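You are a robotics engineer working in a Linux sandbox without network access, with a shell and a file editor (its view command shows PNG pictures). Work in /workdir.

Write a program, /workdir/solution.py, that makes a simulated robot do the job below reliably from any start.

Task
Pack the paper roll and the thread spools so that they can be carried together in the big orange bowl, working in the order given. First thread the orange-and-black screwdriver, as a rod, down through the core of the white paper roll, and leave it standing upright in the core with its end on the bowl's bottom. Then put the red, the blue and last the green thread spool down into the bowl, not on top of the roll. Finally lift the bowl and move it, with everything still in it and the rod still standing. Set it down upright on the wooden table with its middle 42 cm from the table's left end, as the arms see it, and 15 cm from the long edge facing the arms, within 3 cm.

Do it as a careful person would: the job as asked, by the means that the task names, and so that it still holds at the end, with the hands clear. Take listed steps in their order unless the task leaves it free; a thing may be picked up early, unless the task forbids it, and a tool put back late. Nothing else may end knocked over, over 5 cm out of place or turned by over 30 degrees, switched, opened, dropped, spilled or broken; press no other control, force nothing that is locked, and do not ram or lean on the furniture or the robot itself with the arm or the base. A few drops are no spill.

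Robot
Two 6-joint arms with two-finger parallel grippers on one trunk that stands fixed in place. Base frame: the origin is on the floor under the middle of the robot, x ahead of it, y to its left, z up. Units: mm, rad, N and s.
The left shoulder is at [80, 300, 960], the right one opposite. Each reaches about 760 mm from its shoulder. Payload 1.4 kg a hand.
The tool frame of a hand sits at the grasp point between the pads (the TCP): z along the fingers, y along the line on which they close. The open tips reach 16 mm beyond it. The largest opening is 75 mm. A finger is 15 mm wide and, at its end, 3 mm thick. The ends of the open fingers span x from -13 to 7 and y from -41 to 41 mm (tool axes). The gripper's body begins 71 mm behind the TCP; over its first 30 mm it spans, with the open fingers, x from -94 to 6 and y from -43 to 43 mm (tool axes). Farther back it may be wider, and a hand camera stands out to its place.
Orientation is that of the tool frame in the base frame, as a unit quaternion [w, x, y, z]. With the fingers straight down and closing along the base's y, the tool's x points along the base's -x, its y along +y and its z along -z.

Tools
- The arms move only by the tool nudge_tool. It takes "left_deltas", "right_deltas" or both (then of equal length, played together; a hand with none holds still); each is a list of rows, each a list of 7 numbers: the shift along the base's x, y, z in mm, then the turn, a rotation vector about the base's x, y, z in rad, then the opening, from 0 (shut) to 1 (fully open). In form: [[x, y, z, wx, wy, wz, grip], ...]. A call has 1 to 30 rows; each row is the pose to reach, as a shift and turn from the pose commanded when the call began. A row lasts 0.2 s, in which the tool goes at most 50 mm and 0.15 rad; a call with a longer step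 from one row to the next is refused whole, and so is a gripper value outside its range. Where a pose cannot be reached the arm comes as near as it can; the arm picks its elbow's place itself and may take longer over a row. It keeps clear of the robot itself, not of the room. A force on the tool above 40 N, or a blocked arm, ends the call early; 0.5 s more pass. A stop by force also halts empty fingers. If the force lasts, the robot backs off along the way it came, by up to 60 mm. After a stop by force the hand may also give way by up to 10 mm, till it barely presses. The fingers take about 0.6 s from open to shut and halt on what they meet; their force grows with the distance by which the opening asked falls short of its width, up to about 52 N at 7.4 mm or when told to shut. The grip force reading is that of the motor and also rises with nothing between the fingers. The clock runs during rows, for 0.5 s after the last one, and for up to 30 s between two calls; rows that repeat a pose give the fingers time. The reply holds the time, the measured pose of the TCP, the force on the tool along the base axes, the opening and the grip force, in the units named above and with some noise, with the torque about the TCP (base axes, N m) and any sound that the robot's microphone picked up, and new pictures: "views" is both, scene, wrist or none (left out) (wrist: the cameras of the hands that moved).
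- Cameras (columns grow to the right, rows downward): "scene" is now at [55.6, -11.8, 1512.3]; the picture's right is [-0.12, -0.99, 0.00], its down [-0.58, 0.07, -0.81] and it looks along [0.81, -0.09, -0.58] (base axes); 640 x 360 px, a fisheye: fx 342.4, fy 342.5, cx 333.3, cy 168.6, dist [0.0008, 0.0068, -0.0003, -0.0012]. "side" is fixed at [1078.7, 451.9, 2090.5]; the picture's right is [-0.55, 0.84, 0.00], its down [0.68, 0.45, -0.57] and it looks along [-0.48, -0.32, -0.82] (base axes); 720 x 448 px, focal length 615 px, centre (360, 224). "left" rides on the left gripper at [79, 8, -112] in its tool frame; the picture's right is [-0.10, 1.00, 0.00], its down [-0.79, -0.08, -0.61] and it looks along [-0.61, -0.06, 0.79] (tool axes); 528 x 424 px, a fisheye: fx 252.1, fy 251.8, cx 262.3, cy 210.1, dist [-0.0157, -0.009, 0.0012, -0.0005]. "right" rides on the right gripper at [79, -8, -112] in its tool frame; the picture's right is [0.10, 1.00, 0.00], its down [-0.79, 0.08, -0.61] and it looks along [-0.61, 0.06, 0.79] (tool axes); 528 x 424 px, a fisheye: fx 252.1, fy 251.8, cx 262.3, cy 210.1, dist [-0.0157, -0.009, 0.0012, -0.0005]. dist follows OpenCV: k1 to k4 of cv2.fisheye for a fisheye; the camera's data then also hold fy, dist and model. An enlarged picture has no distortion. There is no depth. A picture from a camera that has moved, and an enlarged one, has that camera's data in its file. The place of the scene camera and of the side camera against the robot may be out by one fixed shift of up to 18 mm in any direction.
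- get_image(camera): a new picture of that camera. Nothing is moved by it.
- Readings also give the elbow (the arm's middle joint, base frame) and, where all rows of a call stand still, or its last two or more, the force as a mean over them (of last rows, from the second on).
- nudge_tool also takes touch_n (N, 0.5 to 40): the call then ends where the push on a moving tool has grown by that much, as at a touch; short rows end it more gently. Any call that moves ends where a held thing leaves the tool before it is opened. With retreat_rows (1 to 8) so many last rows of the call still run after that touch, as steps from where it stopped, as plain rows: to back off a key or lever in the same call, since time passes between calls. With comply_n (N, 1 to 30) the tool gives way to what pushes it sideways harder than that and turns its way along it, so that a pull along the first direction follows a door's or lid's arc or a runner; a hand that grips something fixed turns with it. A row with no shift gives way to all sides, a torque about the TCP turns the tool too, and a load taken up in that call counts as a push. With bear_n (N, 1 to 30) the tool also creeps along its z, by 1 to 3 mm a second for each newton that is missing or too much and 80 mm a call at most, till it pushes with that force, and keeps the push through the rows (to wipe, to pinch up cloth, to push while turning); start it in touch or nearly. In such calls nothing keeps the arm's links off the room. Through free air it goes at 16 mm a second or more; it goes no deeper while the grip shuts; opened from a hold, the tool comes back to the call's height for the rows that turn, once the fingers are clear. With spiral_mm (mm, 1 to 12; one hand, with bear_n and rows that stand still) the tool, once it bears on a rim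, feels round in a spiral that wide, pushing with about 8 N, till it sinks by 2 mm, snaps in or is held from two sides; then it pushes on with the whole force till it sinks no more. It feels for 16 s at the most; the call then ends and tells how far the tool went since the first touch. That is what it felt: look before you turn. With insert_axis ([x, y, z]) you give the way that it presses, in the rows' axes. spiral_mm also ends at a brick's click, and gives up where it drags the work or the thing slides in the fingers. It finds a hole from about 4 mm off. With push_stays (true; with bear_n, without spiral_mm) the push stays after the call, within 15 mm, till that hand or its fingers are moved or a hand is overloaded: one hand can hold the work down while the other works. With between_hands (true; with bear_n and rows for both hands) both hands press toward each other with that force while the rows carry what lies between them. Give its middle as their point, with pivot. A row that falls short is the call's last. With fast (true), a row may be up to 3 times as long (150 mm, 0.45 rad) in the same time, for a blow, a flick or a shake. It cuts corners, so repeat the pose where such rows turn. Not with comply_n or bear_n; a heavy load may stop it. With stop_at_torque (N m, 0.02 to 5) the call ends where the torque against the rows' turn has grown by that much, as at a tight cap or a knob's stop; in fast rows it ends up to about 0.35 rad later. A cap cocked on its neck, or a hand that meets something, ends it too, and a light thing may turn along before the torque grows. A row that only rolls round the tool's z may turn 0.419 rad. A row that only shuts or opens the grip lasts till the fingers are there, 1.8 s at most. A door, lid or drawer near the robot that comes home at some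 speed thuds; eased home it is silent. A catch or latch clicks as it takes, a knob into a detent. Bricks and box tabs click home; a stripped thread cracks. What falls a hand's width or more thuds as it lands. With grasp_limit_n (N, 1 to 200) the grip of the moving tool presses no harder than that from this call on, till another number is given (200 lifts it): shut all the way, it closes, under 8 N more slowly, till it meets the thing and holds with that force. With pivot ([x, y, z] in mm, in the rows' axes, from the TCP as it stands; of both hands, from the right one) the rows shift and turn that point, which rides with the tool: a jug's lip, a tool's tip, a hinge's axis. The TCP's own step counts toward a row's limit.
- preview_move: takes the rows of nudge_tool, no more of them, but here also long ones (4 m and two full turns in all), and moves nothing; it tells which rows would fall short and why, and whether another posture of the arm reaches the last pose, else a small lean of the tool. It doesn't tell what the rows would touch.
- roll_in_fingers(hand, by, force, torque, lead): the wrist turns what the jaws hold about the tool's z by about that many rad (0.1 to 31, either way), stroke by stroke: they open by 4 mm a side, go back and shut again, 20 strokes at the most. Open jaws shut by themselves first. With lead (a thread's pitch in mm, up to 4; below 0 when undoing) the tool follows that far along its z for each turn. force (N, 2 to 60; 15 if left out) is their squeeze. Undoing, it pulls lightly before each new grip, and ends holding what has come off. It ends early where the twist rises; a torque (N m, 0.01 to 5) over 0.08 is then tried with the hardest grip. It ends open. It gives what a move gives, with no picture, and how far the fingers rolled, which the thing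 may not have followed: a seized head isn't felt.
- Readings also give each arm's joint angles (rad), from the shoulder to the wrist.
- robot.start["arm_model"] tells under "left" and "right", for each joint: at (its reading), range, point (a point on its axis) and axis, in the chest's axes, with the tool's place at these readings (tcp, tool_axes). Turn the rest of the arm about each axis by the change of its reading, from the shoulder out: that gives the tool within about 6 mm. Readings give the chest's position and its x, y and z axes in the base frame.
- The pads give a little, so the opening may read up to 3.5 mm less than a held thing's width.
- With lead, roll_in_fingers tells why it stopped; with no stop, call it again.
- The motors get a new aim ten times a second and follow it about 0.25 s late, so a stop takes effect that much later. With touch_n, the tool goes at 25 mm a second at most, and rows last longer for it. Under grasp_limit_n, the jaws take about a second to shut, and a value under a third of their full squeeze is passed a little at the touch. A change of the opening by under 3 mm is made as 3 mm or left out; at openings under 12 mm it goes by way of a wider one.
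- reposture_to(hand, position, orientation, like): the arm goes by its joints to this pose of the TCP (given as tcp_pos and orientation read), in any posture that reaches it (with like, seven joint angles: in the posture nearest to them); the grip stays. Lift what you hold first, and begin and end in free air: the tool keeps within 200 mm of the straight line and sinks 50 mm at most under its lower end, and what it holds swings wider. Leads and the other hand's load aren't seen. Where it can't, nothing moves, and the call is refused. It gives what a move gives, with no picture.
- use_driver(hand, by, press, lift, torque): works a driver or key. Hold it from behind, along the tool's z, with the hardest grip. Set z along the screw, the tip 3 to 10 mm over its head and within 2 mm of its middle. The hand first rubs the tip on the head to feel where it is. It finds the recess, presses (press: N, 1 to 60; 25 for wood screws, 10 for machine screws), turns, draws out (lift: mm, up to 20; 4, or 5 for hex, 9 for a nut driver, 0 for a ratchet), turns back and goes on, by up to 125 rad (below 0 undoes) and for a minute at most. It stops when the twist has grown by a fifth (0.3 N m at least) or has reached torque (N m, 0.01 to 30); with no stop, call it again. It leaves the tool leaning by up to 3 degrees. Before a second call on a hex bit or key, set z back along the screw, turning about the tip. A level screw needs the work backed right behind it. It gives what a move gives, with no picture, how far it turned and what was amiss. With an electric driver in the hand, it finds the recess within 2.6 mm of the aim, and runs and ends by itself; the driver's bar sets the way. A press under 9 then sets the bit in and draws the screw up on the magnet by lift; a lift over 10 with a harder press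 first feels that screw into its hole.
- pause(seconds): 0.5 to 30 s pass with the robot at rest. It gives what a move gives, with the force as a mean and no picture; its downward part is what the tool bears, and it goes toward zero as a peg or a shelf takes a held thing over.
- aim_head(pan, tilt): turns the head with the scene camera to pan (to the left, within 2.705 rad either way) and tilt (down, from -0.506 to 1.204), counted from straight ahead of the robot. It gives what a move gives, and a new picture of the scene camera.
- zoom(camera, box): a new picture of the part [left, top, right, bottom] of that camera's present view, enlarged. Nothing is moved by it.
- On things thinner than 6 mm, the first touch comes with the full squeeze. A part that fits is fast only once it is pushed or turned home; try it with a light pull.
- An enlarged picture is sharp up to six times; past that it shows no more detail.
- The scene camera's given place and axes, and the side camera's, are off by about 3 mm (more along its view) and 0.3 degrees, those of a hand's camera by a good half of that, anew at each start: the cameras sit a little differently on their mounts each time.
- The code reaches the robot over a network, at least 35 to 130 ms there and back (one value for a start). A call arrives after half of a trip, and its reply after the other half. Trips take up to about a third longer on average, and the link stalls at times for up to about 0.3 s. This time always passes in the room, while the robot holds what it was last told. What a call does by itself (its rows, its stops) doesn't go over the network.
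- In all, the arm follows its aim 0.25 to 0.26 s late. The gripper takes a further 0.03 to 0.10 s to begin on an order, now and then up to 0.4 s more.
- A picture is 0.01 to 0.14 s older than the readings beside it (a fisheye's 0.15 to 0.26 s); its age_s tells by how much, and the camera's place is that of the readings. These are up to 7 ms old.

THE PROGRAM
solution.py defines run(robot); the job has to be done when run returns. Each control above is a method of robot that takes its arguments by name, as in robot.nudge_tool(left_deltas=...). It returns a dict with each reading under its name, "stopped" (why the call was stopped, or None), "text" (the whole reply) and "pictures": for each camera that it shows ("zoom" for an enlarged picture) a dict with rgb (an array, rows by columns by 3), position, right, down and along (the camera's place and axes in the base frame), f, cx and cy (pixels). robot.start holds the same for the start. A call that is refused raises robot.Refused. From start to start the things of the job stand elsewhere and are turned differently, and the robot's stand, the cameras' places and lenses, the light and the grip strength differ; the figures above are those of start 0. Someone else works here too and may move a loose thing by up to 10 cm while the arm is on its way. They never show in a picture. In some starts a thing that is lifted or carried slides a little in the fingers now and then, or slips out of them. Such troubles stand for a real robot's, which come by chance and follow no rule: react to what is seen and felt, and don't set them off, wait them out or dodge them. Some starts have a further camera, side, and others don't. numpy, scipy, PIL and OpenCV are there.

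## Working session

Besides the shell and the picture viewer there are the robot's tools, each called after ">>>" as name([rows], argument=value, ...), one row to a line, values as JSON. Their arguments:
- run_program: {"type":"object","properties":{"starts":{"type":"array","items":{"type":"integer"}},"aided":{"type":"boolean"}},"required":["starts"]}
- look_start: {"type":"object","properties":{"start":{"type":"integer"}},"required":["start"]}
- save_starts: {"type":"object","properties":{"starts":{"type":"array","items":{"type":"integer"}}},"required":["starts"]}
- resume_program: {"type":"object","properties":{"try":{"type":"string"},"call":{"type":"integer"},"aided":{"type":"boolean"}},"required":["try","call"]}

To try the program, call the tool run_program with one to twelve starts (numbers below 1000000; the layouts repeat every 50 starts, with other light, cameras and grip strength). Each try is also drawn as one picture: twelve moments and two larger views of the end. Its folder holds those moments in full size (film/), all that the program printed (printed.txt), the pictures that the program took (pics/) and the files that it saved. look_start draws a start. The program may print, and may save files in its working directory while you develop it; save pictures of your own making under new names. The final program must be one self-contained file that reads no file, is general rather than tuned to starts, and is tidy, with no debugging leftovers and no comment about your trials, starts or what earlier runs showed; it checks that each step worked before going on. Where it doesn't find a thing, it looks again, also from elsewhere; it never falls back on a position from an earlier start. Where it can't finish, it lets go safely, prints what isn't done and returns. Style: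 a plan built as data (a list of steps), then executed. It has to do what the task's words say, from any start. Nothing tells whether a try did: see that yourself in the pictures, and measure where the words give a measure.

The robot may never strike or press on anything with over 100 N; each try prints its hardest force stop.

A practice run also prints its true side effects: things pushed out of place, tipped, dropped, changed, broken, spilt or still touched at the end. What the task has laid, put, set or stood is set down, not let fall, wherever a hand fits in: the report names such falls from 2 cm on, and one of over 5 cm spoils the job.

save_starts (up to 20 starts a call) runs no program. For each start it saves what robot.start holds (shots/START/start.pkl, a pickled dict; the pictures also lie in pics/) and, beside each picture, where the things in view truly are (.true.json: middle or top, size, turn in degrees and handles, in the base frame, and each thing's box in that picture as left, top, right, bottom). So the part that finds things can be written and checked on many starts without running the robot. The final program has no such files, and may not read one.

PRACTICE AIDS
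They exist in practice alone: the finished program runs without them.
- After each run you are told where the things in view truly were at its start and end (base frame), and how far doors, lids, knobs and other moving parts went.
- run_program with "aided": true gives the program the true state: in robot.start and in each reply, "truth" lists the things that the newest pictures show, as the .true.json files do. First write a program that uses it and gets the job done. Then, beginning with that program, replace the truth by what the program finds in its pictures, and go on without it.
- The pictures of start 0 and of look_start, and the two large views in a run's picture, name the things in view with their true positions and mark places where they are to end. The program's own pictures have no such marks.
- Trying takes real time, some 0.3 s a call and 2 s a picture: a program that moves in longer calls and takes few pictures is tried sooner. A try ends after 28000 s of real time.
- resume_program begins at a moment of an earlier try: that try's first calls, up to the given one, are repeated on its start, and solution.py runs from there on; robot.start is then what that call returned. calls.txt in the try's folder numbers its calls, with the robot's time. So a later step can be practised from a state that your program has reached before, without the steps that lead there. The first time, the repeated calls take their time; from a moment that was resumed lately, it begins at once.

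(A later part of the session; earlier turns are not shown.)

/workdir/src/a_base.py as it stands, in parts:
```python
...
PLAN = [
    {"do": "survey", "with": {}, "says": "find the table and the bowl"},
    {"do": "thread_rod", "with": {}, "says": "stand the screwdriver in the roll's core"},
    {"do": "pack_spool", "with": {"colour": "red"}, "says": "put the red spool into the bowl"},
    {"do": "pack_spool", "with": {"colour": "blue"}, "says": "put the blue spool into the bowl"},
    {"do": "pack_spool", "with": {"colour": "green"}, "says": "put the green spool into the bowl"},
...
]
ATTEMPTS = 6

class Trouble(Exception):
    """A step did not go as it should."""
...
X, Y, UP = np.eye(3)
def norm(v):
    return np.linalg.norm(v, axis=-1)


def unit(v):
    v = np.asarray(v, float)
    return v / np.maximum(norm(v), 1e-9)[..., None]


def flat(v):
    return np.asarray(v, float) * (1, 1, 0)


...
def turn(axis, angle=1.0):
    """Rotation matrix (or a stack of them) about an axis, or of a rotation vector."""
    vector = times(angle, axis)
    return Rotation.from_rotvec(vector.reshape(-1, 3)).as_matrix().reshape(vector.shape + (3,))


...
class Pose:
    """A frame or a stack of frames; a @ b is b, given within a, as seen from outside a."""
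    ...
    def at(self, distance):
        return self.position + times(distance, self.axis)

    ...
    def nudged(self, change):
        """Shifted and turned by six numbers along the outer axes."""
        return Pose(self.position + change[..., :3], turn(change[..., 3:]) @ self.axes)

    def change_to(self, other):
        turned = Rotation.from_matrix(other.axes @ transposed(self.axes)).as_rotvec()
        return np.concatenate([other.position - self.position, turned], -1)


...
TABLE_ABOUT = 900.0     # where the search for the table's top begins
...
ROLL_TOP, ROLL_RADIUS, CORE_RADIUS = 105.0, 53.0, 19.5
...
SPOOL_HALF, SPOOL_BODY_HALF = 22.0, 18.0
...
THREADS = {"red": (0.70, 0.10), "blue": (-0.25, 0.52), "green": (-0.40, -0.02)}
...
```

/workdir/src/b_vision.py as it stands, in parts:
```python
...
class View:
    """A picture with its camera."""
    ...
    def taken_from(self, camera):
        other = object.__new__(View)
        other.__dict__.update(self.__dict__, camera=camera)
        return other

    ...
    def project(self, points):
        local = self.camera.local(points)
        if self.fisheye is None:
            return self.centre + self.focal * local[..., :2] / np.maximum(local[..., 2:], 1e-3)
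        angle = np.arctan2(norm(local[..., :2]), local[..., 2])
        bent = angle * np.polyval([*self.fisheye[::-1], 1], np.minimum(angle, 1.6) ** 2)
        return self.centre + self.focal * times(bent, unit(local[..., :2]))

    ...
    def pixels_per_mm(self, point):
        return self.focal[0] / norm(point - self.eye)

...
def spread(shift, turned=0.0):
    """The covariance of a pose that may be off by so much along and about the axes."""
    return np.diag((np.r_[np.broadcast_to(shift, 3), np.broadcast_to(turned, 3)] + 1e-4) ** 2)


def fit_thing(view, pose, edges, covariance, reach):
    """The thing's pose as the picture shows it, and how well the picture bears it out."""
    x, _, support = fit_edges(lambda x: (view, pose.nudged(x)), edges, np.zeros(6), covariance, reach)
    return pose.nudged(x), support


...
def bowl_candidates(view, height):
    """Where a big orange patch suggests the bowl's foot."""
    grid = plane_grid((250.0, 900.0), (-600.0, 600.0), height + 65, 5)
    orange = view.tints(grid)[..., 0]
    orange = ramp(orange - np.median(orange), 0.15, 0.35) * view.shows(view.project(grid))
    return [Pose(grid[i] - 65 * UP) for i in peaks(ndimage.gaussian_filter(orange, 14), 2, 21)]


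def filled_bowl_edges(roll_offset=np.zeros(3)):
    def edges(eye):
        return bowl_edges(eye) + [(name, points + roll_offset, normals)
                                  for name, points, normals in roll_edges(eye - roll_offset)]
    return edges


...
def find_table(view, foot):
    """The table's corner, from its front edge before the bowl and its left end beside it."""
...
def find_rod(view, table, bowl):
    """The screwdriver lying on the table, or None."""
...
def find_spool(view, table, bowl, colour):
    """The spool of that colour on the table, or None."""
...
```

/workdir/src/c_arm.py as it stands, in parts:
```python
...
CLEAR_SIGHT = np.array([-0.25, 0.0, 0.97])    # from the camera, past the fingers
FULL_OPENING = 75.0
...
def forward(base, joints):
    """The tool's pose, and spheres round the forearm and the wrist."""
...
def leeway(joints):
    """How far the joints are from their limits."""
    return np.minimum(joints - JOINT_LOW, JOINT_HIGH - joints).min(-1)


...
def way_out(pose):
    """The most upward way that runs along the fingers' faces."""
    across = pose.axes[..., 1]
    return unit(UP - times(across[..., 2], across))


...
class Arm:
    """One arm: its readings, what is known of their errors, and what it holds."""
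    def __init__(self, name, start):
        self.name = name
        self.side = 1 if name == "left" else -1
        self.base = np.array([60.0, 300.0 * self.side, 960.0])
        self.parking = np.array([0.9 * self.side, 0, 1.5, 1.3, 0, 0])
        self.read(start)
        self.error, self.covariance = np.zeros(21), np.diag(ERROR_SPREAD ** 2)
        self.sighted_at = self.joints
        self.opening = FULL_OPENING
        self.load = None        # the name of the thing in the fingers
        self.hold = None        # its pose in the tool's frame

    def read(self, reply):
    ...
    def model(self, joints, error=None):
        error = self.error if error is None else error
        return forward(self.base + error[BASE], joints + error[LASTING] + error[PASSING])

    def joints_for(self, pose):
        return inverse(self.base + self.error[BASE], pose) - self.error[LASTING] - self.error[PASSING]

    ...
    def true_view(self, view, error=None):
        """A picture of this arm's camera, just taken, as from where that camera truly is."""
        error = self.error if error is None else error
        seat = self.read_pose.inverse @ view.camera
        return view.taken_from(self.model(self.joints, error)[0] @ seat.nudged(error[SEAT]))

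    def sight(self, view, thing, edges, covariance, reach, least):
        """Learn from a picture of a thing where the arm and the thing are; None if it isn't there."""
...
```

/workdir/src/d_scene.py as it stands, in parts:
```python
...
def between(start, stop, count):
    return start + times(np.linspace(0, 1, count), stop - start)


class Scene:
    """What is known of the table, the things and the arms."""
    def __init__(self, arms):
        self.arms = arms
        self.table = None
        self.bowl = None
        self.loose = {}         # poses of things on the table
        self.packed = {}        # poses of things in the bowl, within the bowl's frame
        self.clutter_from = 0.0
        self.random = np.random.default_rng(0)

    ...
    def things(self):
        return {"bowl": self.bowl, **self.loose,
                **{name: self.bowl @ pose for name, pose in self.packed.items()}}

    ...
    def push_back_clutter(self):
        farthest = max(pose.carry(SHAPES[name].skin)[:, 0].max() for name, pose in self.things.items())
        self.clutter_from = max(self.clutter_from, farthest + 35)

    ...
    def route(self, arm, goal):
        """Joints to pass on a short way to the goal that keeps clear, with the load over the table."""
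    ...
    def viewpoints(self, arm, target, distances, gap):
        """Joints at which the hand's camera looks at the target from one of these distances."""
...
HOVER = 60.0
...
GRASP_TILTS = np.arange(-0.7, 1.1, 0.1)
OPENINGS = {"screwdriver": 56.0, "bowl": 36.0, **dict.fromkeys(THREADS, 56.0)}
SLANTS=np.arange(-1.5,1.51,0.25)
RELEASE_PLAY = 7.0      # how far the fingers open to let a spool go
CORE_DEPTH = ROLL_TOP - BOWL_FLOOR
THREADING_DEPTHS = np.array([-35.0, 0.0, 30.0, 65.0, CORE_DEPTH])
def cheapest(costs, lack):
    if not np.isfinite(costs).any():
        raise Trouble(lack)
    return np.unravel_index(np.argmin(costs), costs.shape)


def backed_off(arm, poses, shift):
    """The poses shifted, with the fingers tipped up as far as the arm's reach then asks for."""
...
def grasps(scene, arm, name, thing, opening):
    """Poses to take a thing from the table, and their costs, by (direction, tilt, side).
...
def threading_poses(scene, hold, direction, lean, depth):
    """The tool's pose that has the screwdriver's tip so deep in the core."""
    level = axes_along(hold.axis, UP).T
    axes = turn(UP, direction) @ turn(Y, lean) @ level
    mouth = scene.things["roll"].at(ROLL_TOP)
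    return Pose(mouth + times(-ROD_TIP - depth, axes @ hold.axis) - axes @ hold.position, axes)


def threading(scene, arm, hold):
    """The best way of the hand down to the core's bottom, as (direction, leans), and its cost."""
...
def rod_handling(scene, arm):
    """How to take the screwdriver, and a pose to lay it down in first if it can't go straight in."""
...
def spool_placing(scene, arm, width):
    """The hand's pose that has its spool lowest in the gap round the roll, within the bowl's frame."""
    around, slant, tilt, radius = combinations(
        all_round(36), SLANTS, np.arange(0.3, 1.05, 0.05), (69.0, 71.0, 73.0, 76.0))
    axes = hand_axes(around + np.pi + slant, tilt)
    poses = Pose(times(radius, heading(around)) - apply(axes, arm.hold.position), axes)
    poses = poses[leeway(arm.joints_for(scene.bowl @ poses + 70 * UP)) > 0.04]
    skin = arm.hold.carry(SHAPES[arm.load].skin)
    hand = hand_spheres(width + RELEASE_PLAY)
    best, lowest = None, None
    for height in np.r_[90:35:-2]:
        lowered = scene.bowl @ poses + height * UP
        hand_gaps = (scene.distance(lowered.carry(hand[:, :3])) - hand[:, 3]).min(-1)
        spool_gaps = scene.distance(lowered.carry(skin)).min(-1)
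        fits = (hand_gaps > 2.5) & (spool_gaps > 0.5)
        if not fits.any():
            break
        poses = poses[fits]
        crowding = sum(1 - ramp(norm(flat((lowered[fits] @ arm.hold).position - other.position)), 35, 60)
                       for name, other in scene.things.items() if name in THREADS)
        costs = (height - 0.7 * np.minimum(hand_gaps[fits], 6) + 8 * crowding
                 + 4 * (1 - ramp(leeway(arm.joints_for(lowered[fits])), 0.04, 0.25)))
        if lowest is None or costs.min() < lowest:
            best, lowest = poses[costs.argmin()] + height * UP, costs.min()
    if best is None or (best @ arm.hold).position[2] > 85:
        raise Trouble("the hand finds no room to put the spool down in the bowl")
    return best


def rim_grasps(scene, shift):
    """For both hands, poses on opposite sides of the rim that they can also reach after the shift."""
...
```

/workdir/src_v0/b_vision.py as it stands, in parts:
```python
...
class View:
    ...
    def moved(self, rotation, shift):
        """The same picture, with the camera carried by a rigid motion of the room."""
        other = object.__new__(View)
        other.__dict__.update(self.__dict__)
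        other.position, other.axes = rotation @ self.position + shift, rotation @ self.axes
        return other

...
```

```bash
cd /workdir; python3 - <<'E'
s=open('src/d_scene.py').read()
s=s.replace("SLANTS=np.arange(-1.5,1.51,0.25)\n","").replace("SLANTS","(-0.4, -0.2, 0.0, 0.2, 0.4)")
s=s.replace("np.r_[90:35:-2]","np.r_[88:35:-2]").replace("if best is None or (best @ arm.hold).position[2] > 85:","if best is None:")
open('src/d_scene.py','w').write(s)
s=open('src/c_arm.py').read()
s=s.replace('''        self.read(start)
''','''        self.read(start)
        self.lens = View(start["pictures"][name])
        self.seat = self.read_pose.inverse @ self.lens.camera
''')
open('src/c_arm.py','w').write(s)
E
cat > src/e_job.py <<'E'
# ---------------------------------------------------------------- moving and looking

HEAD_TILT = 0.9
ROW_SHIFT, ROW_TURN, MOST_ROWS = 45.0, 0.135, 30


class Rig:
    """The robot's controls, in terms of true poses."""

    def __init__(self, robot):
        self.robot = robot
        self.arms = [Arm(name, robot.start) for name in ("left", "right")]
        self.scene = Scene(self.arms)
        self.head = None

    def call(self, control, **arguments):
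        try:
            reply = getattr(self.robot, control)(**arguments)
        except self.robot.Refused as refusal:
            raise Trouble(f"{control} was refused: {refusal}") from None
        for arm in self.arms:
            arm.read(reply)
        return reply

    def aim_head(self, pan=0.0):
        self.head = View(self.call("aim_head", pan=pan, tilt=HEAD_TILT)["pictures"]["scene"])
        return self.head

    def picture(self, arm=None, around=None, radius=None):
        """From a hand's camera or else the head's; enlarged to what is around a point, if given."""
        camera = arm.name if arm else "scene"
        if around is None:
            return View(self.call("get_image", camera=camera)["pictures"][camera])
        lens = arm.lens.taken_from(arm.pose @ arm.seat) if arm else self.head
        half = min(radius * lens.pixels_per_mm(around), lens.size.min() / 2 - 1)
        middle = np.clip(lens.project(around), half + 0.5, lens.size - half - 0.5)
        box = np.r_[middle - half, middle + half].tolist()
        return View(self.call("zoom", camera=camera, box=box)["pictures"]["zoom"])

    def play(self, paths, speed=ROW_SHIFT, **options):
        """Move the arms together through closely spaced joints. Tells whether a touch ended it."""
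        efforts = []
        for arm, path in paths.items():
            poses = forward(arm.base, path)[0]
            steps = poses[:-1].change_to(poses[1:])
            efforts += [norm(steps[:, :3]) / speed, norm(steps[:, 3:]) / min(ROW_TURN, speed / 200)]
        effort = np.r_[0, np.cumsum(np.max(efforts, 0) + 1e-9)]
        phase = np.linspace(0, 1, int(1.5 * effort[-1]) + 2)[1:]
        marks = effort[-1] * np.r_[phase - np.sin(2 * np.pi * phase) / (4 * np.pi), 1]
        rows = {arm: forward(arm.base, np.transpose([np.interp(marks, effort, j) for j in path.T]))[0]
                for arm, path in paths.items()}
        origins = {arm: arm.read_pose for arm in paths}
        for first in range(0, len(marks), MOST_ROWS):
            deltas = {}
            for arm, poses in rows.items():
                changes = origins[arm].change_to(poses[first:first + MOST_ROWS])
                grips = np.full(len(changes), arm.opening / FULL_OPENING)
                deltas[f"{arm.name}_deltas"] = np.c_[changes, grips].tolist()
                origins[arm] = poses[first + len(changes) - 1]
            stopped = self.call("nudge_tool", **deltas, **options)["stopped"]
            if stopped:
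                if "touch_n" in options and "touch" in stopped:
                    return True
                raise Trouble(f"the move was stopped: {stopped}")
        for arm, poses in rows.items():
            if norm(poses[-1].position - arm.read_pose.position) > 30:
                raise Trouble(f"the {arm.name} arm fell short of its aim")
        return False

    def through(self, arm, stations):
        self.play({arm: np.concatenate([between(a, b, 40) for a, b in zip(stations, stations[1:])])})

    def travel(self, arm, goal):
        """Take an arm round what is in the way, to a pose or to joints."""
        joints = arm.joints_for(goal) if isinstance(goal, Pose) else goal
        if leeway(joints) < 0:
            raise Trouble(f"the {arm.name} arm can't reach there")
        if abs(joints - arm.joints).max() > 0.04:
            self.through(arm, self.scene.route(arm, joints))

    def straight(self, targets, speed=20.0, **options):
        """Move the tools along straight lines. Tells whether a touch ended it."""
        paths = {arm: arm.joints_for(arm.pose.nudged(between(0, arm.pose.change_to(target), 30)))
                 for arm, target in targets.items()}
        for arm, path in paths.items():
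            if leeway(path).min() < min(leeway(path[0]), 0) - 0.1:
                raise Trouble(f"the {arm.name} arm can't reach there")
        return self.play(paths, speed, **options)

    def exactly(self, targets, speed=20.0, within=1.3):
        """Move straight, then make up for what the soft joints lag behind."""
        for _ in range(3):
            targets = {arm: target for arm, target in targets.items()
                       if norm(target.position - arm.pose.position) > within}
            if targets:
                self.straight(targets, speed)

    def fingers(self, arms, opening):
        for arm in arms:
            arm.opening = min(opening, FULL_OPENING)
        row = [0.0] * 6 + [arms[0].opening / FULL_OPENING]
        self.call("nudge_tool", **{f"{arm.name}_deltas": [row, row] for arm in arms})

    def park(self):
        for arm in self.arms:
            if not arm.load:
                self.travel(arm, arm.parking)


# ---------------------------------------------------------------- the steps

# The wrist's yaw and roll in the pictures from which an arm learns its errors.
CALIBRATION_WRISTS = [(0.0, 0.0), (0.5, 1.5), (-0.6, 0.2), (0.0, -1.5)]
AIM_NEARER = 9.0        # the bowl is set this much nearer to the arms, which eases their reach
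CARRY_HEIGHT = 36.0


class Job(Rig):
    """The steps of the plan; each raises Trouble where it fails, and can be tried again."""

    # ---- keeping track of things

    def outlooks(self):
        """Pictures of the table: enlarged ones from the head, then ones from elsewhere."""
        table = self.scene.table
        spots = [table.corner + 170 * table.inward + way * table.rightward for way in (250, 800, 520)]
        for spot in spots:
            yield self.picture(around=spot, radius=270)
        for pan, spot in zip((0.5, -0.5), spots):
            self.aim_head(pan)
            view = self.picture(around=spot, radius=380)
            self.aim_head()
            yield view
        for arm, spot in zip(self.arms, spots):
            for aim in (spot, self.scene.bowl.position + 150 * arm.side * Y + 60 * X):
                if not arm.load and self.look_from(arm, aim, (300, 380), lambda j: self.from_above(arm, j)):
                    yield arm.true_view(self.picture(arm))

    @staticmethod
    def from_above(arm, joints):
        return 4 * (arm.model(joints)[0].axes @ CLEAR_SIGHT)[:, 2]

    def look_from(self, arm, target, distances, cost, gap=35):
        """Bring a hand's camera to the best place to see a target from, if there is one."""
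        joints = self.scene.viewpoints(arm, target, distances, gap)
        if len(joints):
            self.travel(arm, joints[np.argmin(cost(joints) + 0.2 * norm(joints - arm.joints))])
        return len(joints) > 0

    def find_bowl(self):
        """Measure where the bowl and the roll in it are. Tells how far the bowl has moved."""
        scene, before = self.scene, self.scene.bowl
        height = scene.table.height if scene.table else TABLE_ABOUT
        freedom = spread((100, 100, 0 if scene.table else 20))

        def guesses():
            if before:
                yield before
            for pan in (0.0, 0.5, -0.5):
                view = self.aim_head(pan)
                for guess in bowl_candidates(view, height):
                    guess, support = fit_thing(view, guess, filled_bowl_edges(), freedom, 40)
                    if support > 0.4:
                        yield guess
            self.aim_head()

        for guess in guesses():
            view = self.picture(around=guess.at(55), radius=150)
            bowl, support = fit_thing(view, guess, scene.bowl_edges, freedom, 14)
            if support > 0.4:
                roll, support = fit_thing(view, bowl, roll_edges, spread((10, 10, 0)), 12)
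                if support > 0.4:
                    scene.packed["roll"] = bowl.inverse @ roll
                scene.bowl = fit_thing(view, bowl, scene.bowl_edges, freedom, 5)[0]
                return norm(scene.bowl.position - before.position) if before else 0.0
        raise Trouble("the bowl is not to be seen")

    def look_around(self, wanted=None):
        """With the arms out of the way, find the bowl and what is still to be packed."""
        scene = self.scene
        self.park()
        self.find_bowl()
        missing = {"screwdriver", *THREADS} - set(scene.packed) - {arm.load for arm in self.arms}
        for count, view in enumerate(self.outlooks() if missing else (), 1):
            for name in sorted(missing):
                pose = (find_spool(view, scene.table, scene.bowl, name) if name in THREADS
                        else find_rod(view, scene.table, scene.bowl))
                if pose:
                    scene.loose[name] = pose
                    missing.remove(name)
            if not missing or (count >= 3 and wanted not in missing):
                break
        scene.push_back_clutter()
        if wanted in missing:
            raise Trouble(f"the {wanted} is not to be seen")

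    def sight_bowl(self, arm, reach, least=0.4):
        view = self.picture(arm)
        if not arm.sight(view, self.scene.bowl, self.scene.bowl_edges, spread(0.7), reach, least):
            raise Trouble(f"the {arm.name} hand doesn't see the bowl where it should be")
        return arm.true_view(view)

    # ---- taking and leaving things

    def holder(self, name):
        return next((arm for arm in self.arms if arm.load == name), None)

    def check_hold(self, arm):
        if arm.load and arm.width < 18:
            name, arm.load = arm.load, None
            raise Trouble(f"the {name} is not in the fingers")

    def take(self, arm, name, grasp):
        """Take a thing from the table, correcting the grasp by two close looks."""
        thing = self.scene.loose[name]
        hold = grasp.inverse @ thing
        edges, least = (spool_edges, 0.5) if name in THREADS else (rod_edges, 0.25)
        arm.opening = OPENINGS[name]
        self.travel(arm, backed_off(arm, grasp, HOVER * way_out(grasp)))
        for gap in (28.0, 14.0):
            view = self.picture(arm, thing.position, 60 if name in THREADS else 110)
            thing = arm.sight(view, thing, edges, spread((4, 4, 1), (0, 0, 0.06 * (thing.lean > 0.5))),
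                              14, least)
            if not thing:
                raise Trouble(f"the {name} is no longer where it was")
            self.scene.loose[name], grasp = thing, thing @ hold.inverse
            self.straight({arm: backed_off(arm, grasp, gap * way_out(grasp))})
        self.exactly({arm: grasp}, 10)
        self.fingers([arm], 0)
        hold = arm.pose.inverse @ thing
        arm.load, arm.hold = name, hold + -hold.position[1] * Y
        self.check_hold(arm)
        del self.scene.loose[name]
        self.straight({arm: backed_off(arm, arm.pose, HOVER * UP)})
        self.check_hold(arm)

    def set_down(self, targets, overshoot=5.0, touch=9.0):
        """Lower the hands to these poses, or till what they hold rests."""
        self.exactly({arm: target + 12 * UP for arm, target in targets.items()}, 12)
        self.straight({arm: target + -overshoot * UP for arm, target in targets.items()}, 3, touch_n=touch)

    def lay_down(self, arm, pose):
        """Put what the hand holds on the table."""
        self.travel(arm, backed_off(arm, pose, HOVER * UP))
        self.check_hold(arm)
        self.set_down({arm: pose}, overshoot=2)
        name, arm.load = arm.load, None
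        self.scene.loose[name] = arm.pose @ arm.hold
        self.fingers([arm], OPENINGS[name])
        self.straight({arm: backed_off(arm, arm.pose, HOVER * way_out(arm.pose))})

    # ---- the steps

    def survey(self):
        scene = self.scene
        for arm in self.arms:
            if arm.pose.position[2] < TABLE_ABOUT + 100:
                above = flat(arm.pose.position) + (TABLE_ABOUT + 125) * UP
                self.straight({arm: Pose(above, turn(Y, -0.2) @ arm.pose.axes)}, 30)
            self.through(arm, [arm.joints, arm.parking])
        self.find_bowl()
        table, strength = find_table(self.aim_head(), scene.bowl.position)
        if strength < 0.012:
            raise Trouble("the table's edges are not to be seen")
        scene.table = table
        self.look_around()
        for arm in self.arms:
            for index, wrist in enumerate(CALIBRATION_WRISTS):
                self.look_from(arm, scene.bowl.at(80), (290, 350), lambda j: norm(j[:, 4:] - wrist), 55)
                self.sight_bowl(arm, 50 if index < 2 else 25, 0.5)
            self.travel(arm, arm.parking)

    def thread_rod(self):
        scene = self.scene
        if "screwdriver" not in scene.packed:
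            for _ in range(3):
                if not self.holder("screwdriver"):
                    self.look_around("screwdriver")
                    arm = min(self.arms, key=lambda a: norm(a.base - scene.loose["screwdriver"].position))
                    grasp, laying = rod_handling(scene, arm)
                    self.take(arm, "screwdriver", grasp)
                    if laying:
                        self.lay_down(arm, laying)
            if not self.holder("screwdriver"):
                raise Trouble("the screwdriver can't be laid so that it can be threaded")
            self.insert_rod(self.holder("screwdriver"))
        self.check_rod()

    def measure_held_rod(self, arm, watcher):
        rod = arm.pose @ arm.hold
        x, covariance = np.zeros(6), spread(5, 0.06)
        for view in (self.picture(around=rod.at(-80), radius=130), self.sight_bowl(watcher, 20)):
            new, posterior, support = fit_edges(lambda x: (view, rod.nudged(x)), rod_edges, x, covariance, 14)
            if support > 0.25:
                x, covariance = new, posterior
        arm.hold = arm.pose.inverse @ rod.nudged(x)

    def insert_rod(self, arm):
        scene = self.scene
        watcher, = (other for other in self.arms if other is not arm)
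        for _ in range(3):
            (direction, leans), cost = threading(scene, arm, arm.hold)
            if not np.isfinite(cost):
                raise Trouble("the hand can't reach the core as it holds the screwdriver")
            self.travel(arm, threading_poses(scene, arm.hold, direction, leans[0], THREADING_DEPTHS[0]))
            self.check_hold(arm)
            if self.find_bowl() < 10:
                break
        self.look_from(watcher, scene.bowl.at(ROLL_TOP + 30), (280, 330), lambda j: abs(j[:, 4:]).sum(1), 50)
        self.measure_held_rod(arm, watcher)
        poses = threading_poses(scene, arm.hold, direction, leans, THREADING_DEPTHS)
        self.exactly({arm: poses[0]})
        for index in (1, 2, 3):
            self.straight({arm: poses[index]}, 10)
        self.set_down({arm: poses[-1]}, overshoot=8)
        self.check_hold(arm)
        scene.packed["screwdriver"] = scene.bowl.inverse @ arm.pose @ arm.hold
        arm.load = None
        self.fingers([arm], FULL_OPENING)
        self.straight({arm: arm.pose + -70 * unit(flat(arm.pose.axis)) + 15 * UP})

    def check_rod(self):
        self.park()
        self.find_bowl()

    def pack_spool(self, colour):
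        scene = self.scene
        if not self.holder(colour):
            self.look_around(colour)
            arm = min(self.arms, key=lambda a: norm(a.base - scene.loose[colour].position) - 200 * a.side)
            poses, costs = grasps(scene, arm, colour, scene.loose[colour], OPENINGS[colour])
            costs = costs + abs(GRASP_TILTS - 0.6)[:, None]
            self.take(arm, colour, poses[cheapest(costs, f"the {colour} spool is out of reach")])
        arm = self.holder(colour)
        for _ in range(3):
            placing = spool_placing(scene, arm, arm.width + 1)
            rise = (ROLL_TOP + SPOOL_HALF + 25 - (placing @ arm.hold).position[2]) * UP
            self.travel(arm, backed_off(arm, scene.bowl @ placing, rise))
            self.check_hold(arm)
            if self.find_bowl() < 6:
                break
        self.sight_bowl(arm, 14, 0.25)
        placing = scene.bowl @ placing
        self.exactly({arm: backed_off(arm, placing, 0.5 * rise)})
        self.set_down({arm: placing}, overshoot=0)
        self.check_hold(arm)
        spool = scene.bowl.inverse @ arm.pose @ arm.hold
        arm.load = None
        self.fingers([arm], arm.width + 1 + RELEASE_PLAY)
        self.straight({arm: backed_off(arm, placing, 0.5 * rise)}, 10)
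        self.straight({arm: backed_off(arm, placing, rise)})
        scene.packed[colour] = Pose(70 * unit(flat(spool.position)) + 51 * UP)
        self.look_from(arm, scene.things[colour].position, (200, 250, 300), lambda j: self.from_above(arm, j))
        self.sight_bowl(arm, 14, 0.25)

    def carry_bowl(self, from_left_end, from_front_edge):
        scene, table = self.scene, self.scene.table
        goal = table.corner + from_left_end * table.rightward + (from_front_edge - AIM_NEARER) * table.inward
        self.look_around()
        holds = dict(zip(self.arms, rim_grasps(scene, goal - scene.bowl.position)))

        def on_rim(gap):
            poses = {arm: scene.bowl @ hold for arm, hold in holds.items()}
            return {arm: backed_off(arm, pose, gap * way_out(pose)) for arm, pose in poses.items()}

        for arm in self.arms:
            arm.opening = OPENINGS["bowl"]
            self.travel(arm, on_rim(HOVER)[arm])
        if self.find_bowl() > 6:
            raise Trouble("the bowl is no longer where it was")
        for arm in self.arms:
            self.sight_bowl(arm, 14, 0.25)
        self.exactly(on_rim(35))
        self.exactly(on_rim(0), 10)
        self.fingers(self.arms, 0)
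        shift = goal - scene.bowl.position
        grips = {arm: arm.pose for arm in self.arms}
        self.straight({arm: pose + CARRY_HEIGHT * UP for arm, pose in grips.items()}, 8)
        self.picture(around=scene.bowl.at(90), radius=200)
        self.straight({arm: pose + CARRY_HEIGHT * UP + shift for arm, pose in grips.items()}, 14)
        self.set_down({arm: pose + shift for arm, pose in grips.items()}, overshoot=3)
        scene.bowl = scene.bowl + shift
        self.fingers(self.arms, OPENINGS["bowl"])
        self.straight(on_rim(HOVER), 12)
        self.look_around()
        if norm(scene.bowl.position - goal) > 12:
            raise Trouble("the bowl is not at its place")

    def perform(self, step):
        for _ in range(ATTEMPTS):
            try:
                getattr(self, step["do"])(**step["with"])
                return True
            except Trouble as trouble:
                print(f"{step['says']}: {trouble}")
        return False


def run(robot):
    job = Job(robot)
    for index, step in enumerate(PLAN):
        if not job.perform(step):
            print("Not done:", "; ".join(left["says"] for left in PLAN[index:]))
            return
    print("Done.")
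E
python3 - <<'E'
s=open('/workdir/src/d_scene.py').read()
s=s.replace("self.packed = {}        # poses of things in the bowl, within the bowl's frame","self.packed = {\"roll\": Pose(np.zeros(3))}   # and of those in the bowl, within its frame")
open('/workdir/src/d_scene.py','w').write(s)
E
cat > dev/hook.py <<'E'


# ================= development hook (not part of the final program)
import pickle as _pk, sys as _sys, traceback as _tb, io as _io
np.set_printoptions(precision=1, suppress=True, linewidth=200)
_LOG = []; _TRACE = []
def _note(*a):
    _TRACE.append(f"[{len(_LOG)-1}] " + " ".join(str(x) for x in a))
def _pack(r):
    r = dict(r)
    if r.get("pictures"):
        r["pictures"] = {k: {**p, "rgb": cv2.imencode(".png", p["rgb"])[1]} for k, p in r["pictures"].items()}
    return r
class _Rec:
    def __init__(s, robot):
        s.robot = robot; s.start = robot.start; s.Refused = robot.Refused; _LOG.append(("start", {}, _pack(robot.start)))
    def __getattr__(s, name):
        def f(**kw):
            who = ">".join(fr.name for fr in _tb.extract_stack()[:-2] if fr.name in Job.__dict__ or fr.name in Rig.__dict__)
            who = who.replace("perform>", "")
            try: r = getattr(s.robot, name)(**kw)
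            except s.Refused as e:
                _LOG.append((name, kw, {"refused": str(e)})); _note(who, name, "REFUSED", e); raise
            _LOG.append((name, kw, _pack(r)))
            ex = ""
            for h in ("left", "right"):
                if h + "_deltas" in kw:
                    ex += f" {h[0]}:{len(kw[h+'_deltas'])} p{np.array(r[h+'_tcp_pos'])} F{np.array(r[h+'_wrist_force'])} w{r[h+'_grip_width']}"
            _note(who, name if name != "nudge_tool" else "", kw.get("camera", ""), ex, r.get("stopped") or "", [l for l in r["text"].split("\n") if "reach" in l or "sound" in l or "heard" in l] or "")
            return r
        return f
_fe = fit_edges
_FITS = []
def fit_edges(model, edges, mean, covariance, reach, *a, **k):
    x, c, su = _fe(model, edges, mean, covariance, reach, *a, **k)
    v0, p0 = model(mean); v1, p1 = model(x)
    d = (v1.camera.inverse @ p1).position - (v0.camera.inverse @ p0).position
    if _KEEP: _FITS.append((len(_LOG) - 1, edges, v0, p0, v1, p1, su))
    if _sys._getframe(2).f_code.co_name not in ("fit_spool",):
        _note("   fit", edges.__name__, f"{su:.2f}", "moved", v0.camera.axes @ d, "at", p1.position)
    return x, c, su
_KEEP = False
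_print = print
def print(*a):
    _note("PRINT", *a); _print(f"[{len(_LOG)-1}]", *a)
_run = run
def run(robot):
    try: _run(_Rec(robot))
    finally:
        if not _KEEP:
            _pk.dump(_LOG, open("log.pkl", "wb")); open("trace.txt", "w").write("\n".join(_TRACE) + "\n")
E
cat > dev/build.sh <<'E'
#!/bin/bash
cd /workdir; cat src/a_base.py src/b_vision.py src/c_arm.py src/d_scene.py src/e_job.py > solution.py
[ "$1" = final ] || cat dev/hook.py >> solution.py
python3 -c "import ast;ast.parse(open('solution.py').read())"; wc -l solution.py
E
chmod +x dev/build.sh; sed -i 's/^ATTEMPTS = 6/ATTEMPTS = 2/' src/a_base.py; dev/build.sh
```

```text
1520 solution.py
```

>>> run_program(starts=[5,0], aided=true)

```text
start 5: the program ran to its end; ended at 118 s after 60 calls; force stops 0; side effects: screwdriver is still touched; picture: runs/007_start5/film.png
truly, at the start (base frame, mm): cross screwdriver middle [452.0, -315.0, 915.0], turned -62.0 degrees; mixbowl top [500.0, -61.0, 907.0], turned 90.0 degrees; red thread spool middle [488.0, 122.0, 922.0], turned 69.0 degrees; plastic bowl middle [500.0, -61.0, 951.0], turned 90.0 degrees; blue thread spool middle [589.0, 125.0, 922.0], turned 155.0 degrees; green thread spool middle [401.0, 183.0, 922.0], turned -149.0 degrees; table edge top [485.0, -500.0, 900.0], turned 90.0 degrees; lettuce leaf middle [700.0, 179.0, 915.0], turned 94.0 degrees; toilet roll middle [500.0, -61.0, 956.0], turned 90.0 degrees; water jug middle [718.0, 350.0, 980.0], turned -95.0 degrees; whole milk bottle middle [690.0, -491.0, 994.0], turned -90.0 degrees; salad dish middle [700.0, 89.0, 912.0], turned 90.0 degrees; lettuce leaf middle [700.0, 89.0, 915.0], turned 90.0 degrees
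truly, at the end (base frame, mm): cross screwdriver middle [496.0, -63.0, 1009.0], turned -175.0 degrees; mixbowl top [500.0, -61.0, 907.0], turned 90.0 degrees; red thread spool middle [488.0, 122.0, 922.0], turned 69.0 degrees; plastic bowl middle [500.0, -61.0, 951.0], turned 90.0 degrees; blue thread spool middle [589.0, 125.0, 922.0], turned 155.0 degrees; green thread spool middle [401.0, 183.0, 922.0], turned -149.0 degrees; table edge top [485.0, -500.0, 900.0], turned 90.0 degrees; toilet roll middle [500.0, -61.0, 956.0], turned 90.0 degrees; lettuce leaf middle [700.0, -1.0, 915.0], turned 86.0 degrees; lettuce leaf middle [700.0, 89.0, 915.0], turned 90.0 degrees; salad dish middle [700.0, 89.0, 912.0], turned 90.0 degrees; bean cup middle [770.0, -210.0, 935.0], turned 90.0 degrees; lettuce leaf middle [700.0, 179.0, 915.0], turned 94.0 degrees; green mug middle [704.0, -359.0, 945.0], turned -110.0 degrees
[30] stand the screwdriver in the roll's core: the screwdriver can't be taken where it lies
[60] stand the screwdriver in the roll's core: the move was stopped: stopped in row 9 (right hand): the force on the tool changed by as much as was asked; the commanded pose now lies on the row's line, as far along as the tool got
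[60] Not done: stand the screwdriver in the roll's core; put the red spool into the bowl; put the blue spool into the bowl; put the green spool into the bowl; carry the bowl to its place

start 0: the program ran to its end; ended at 212 s after 118 calls; force stops 0; side effects: thread red is still touched; picture: runs/007_start0/film.png
truly, at the start (base frame, mm): cross screwdriver middle [519.0, -206.0, 915.0], turned 174.0 degrees; red thread spool middle [586.0, 424.0, 922.0], turned -138.0 degrees; plastic bowl middle [500.0, 4.0, 951.0], turned 90.0 degrees; blue thread spool middle [592.0, 203.0, 922.0], turned 5.0 degrees; green thread spool middle [386.0, 189.0, 922.0], turned 126.0 degrees; table edge top [485.0, -450.0, 900.0], turned 90.0 degrees; toilet roll middle [500.0, 4.0, 956.0], turned 90.0 degrees; lettuce leaf middle [700.0, 244.0, 915.0], turned 94.0 degrees; green mug middle [704.0, -294.0, 945.0], turned -110.0 degrees; whole milk bottle middle [690.0, -426.0, 994.0], turned -90.0 degrees; salad dish middle [700.0, 154.0, 912.0], turned 90.0 degrees; lettuce leaf middle [700.0, 154.0, 915.0], turned 90.0 degrees; water jug middle [718.0, 415.0, 980.0], turned -95.0 degrees
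truly, at the end (base frame, mm): cross screwdriver middle [511.0, 13.0, 1007.0], turned -146.0 degrees; red thread spool middle [433.0, -9.0, 958.0], turned -125.0 degrees; plastic bowl middle [500.0, 4.0, 951.0], turned 90.0 degrees; blue thread spool middle [592.0, 203.0, 922.0], turned 5.0 degrees; green thread spool middle [386.0, 189.0, 922.0], turned 126.0 degrees; table edge top [485.0, -450.0, 900.0], turned 90.0 degrees; toilet roll middle [501.0, 5.0, 956.0], turned 90.0 degrees; lettuce leaf middle [700.0, 64.0, 915.0], turned 86.0 degrees; lettuce leaf middle [700.0, 154.0, 915.0], turned 90.0 degrees; salad dish middle [700.0, 154.0, 912.0], turned 90.0 degrees; bean cup middle [770.0, -160.0, 935.0], turned 90.0 degrees; lettuce leaf middle [700.0, 244.0, 915.0], turned 94.0 degrees; green mug middle [704.0, -294.0, 945.0], turned -110.0 degrees
truly, parts that move: frother button slides from 0 (shut) to 3 (open) mm: -0 at the start, -0 to -0 on the way, -0 at the end
[110] put the red spool into the bowl: the move was stopped: stopped in row 4 (left hand): the force on the tool changed by as much as was asked; the commanded pose now lies on the row's line, as far along as the tool got
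[118] put the red spool into the bowl: the move was stopped: stopped in row 8 (left hand): the force on the tool changed by as much as was asked; the commanded pose now lies on the row's line, as far along as the tool got
[118] Not done: put the red spool into the bowl; put the blue spool into the bowl; put the green spool into the bowl; carry the bowl to its place
```

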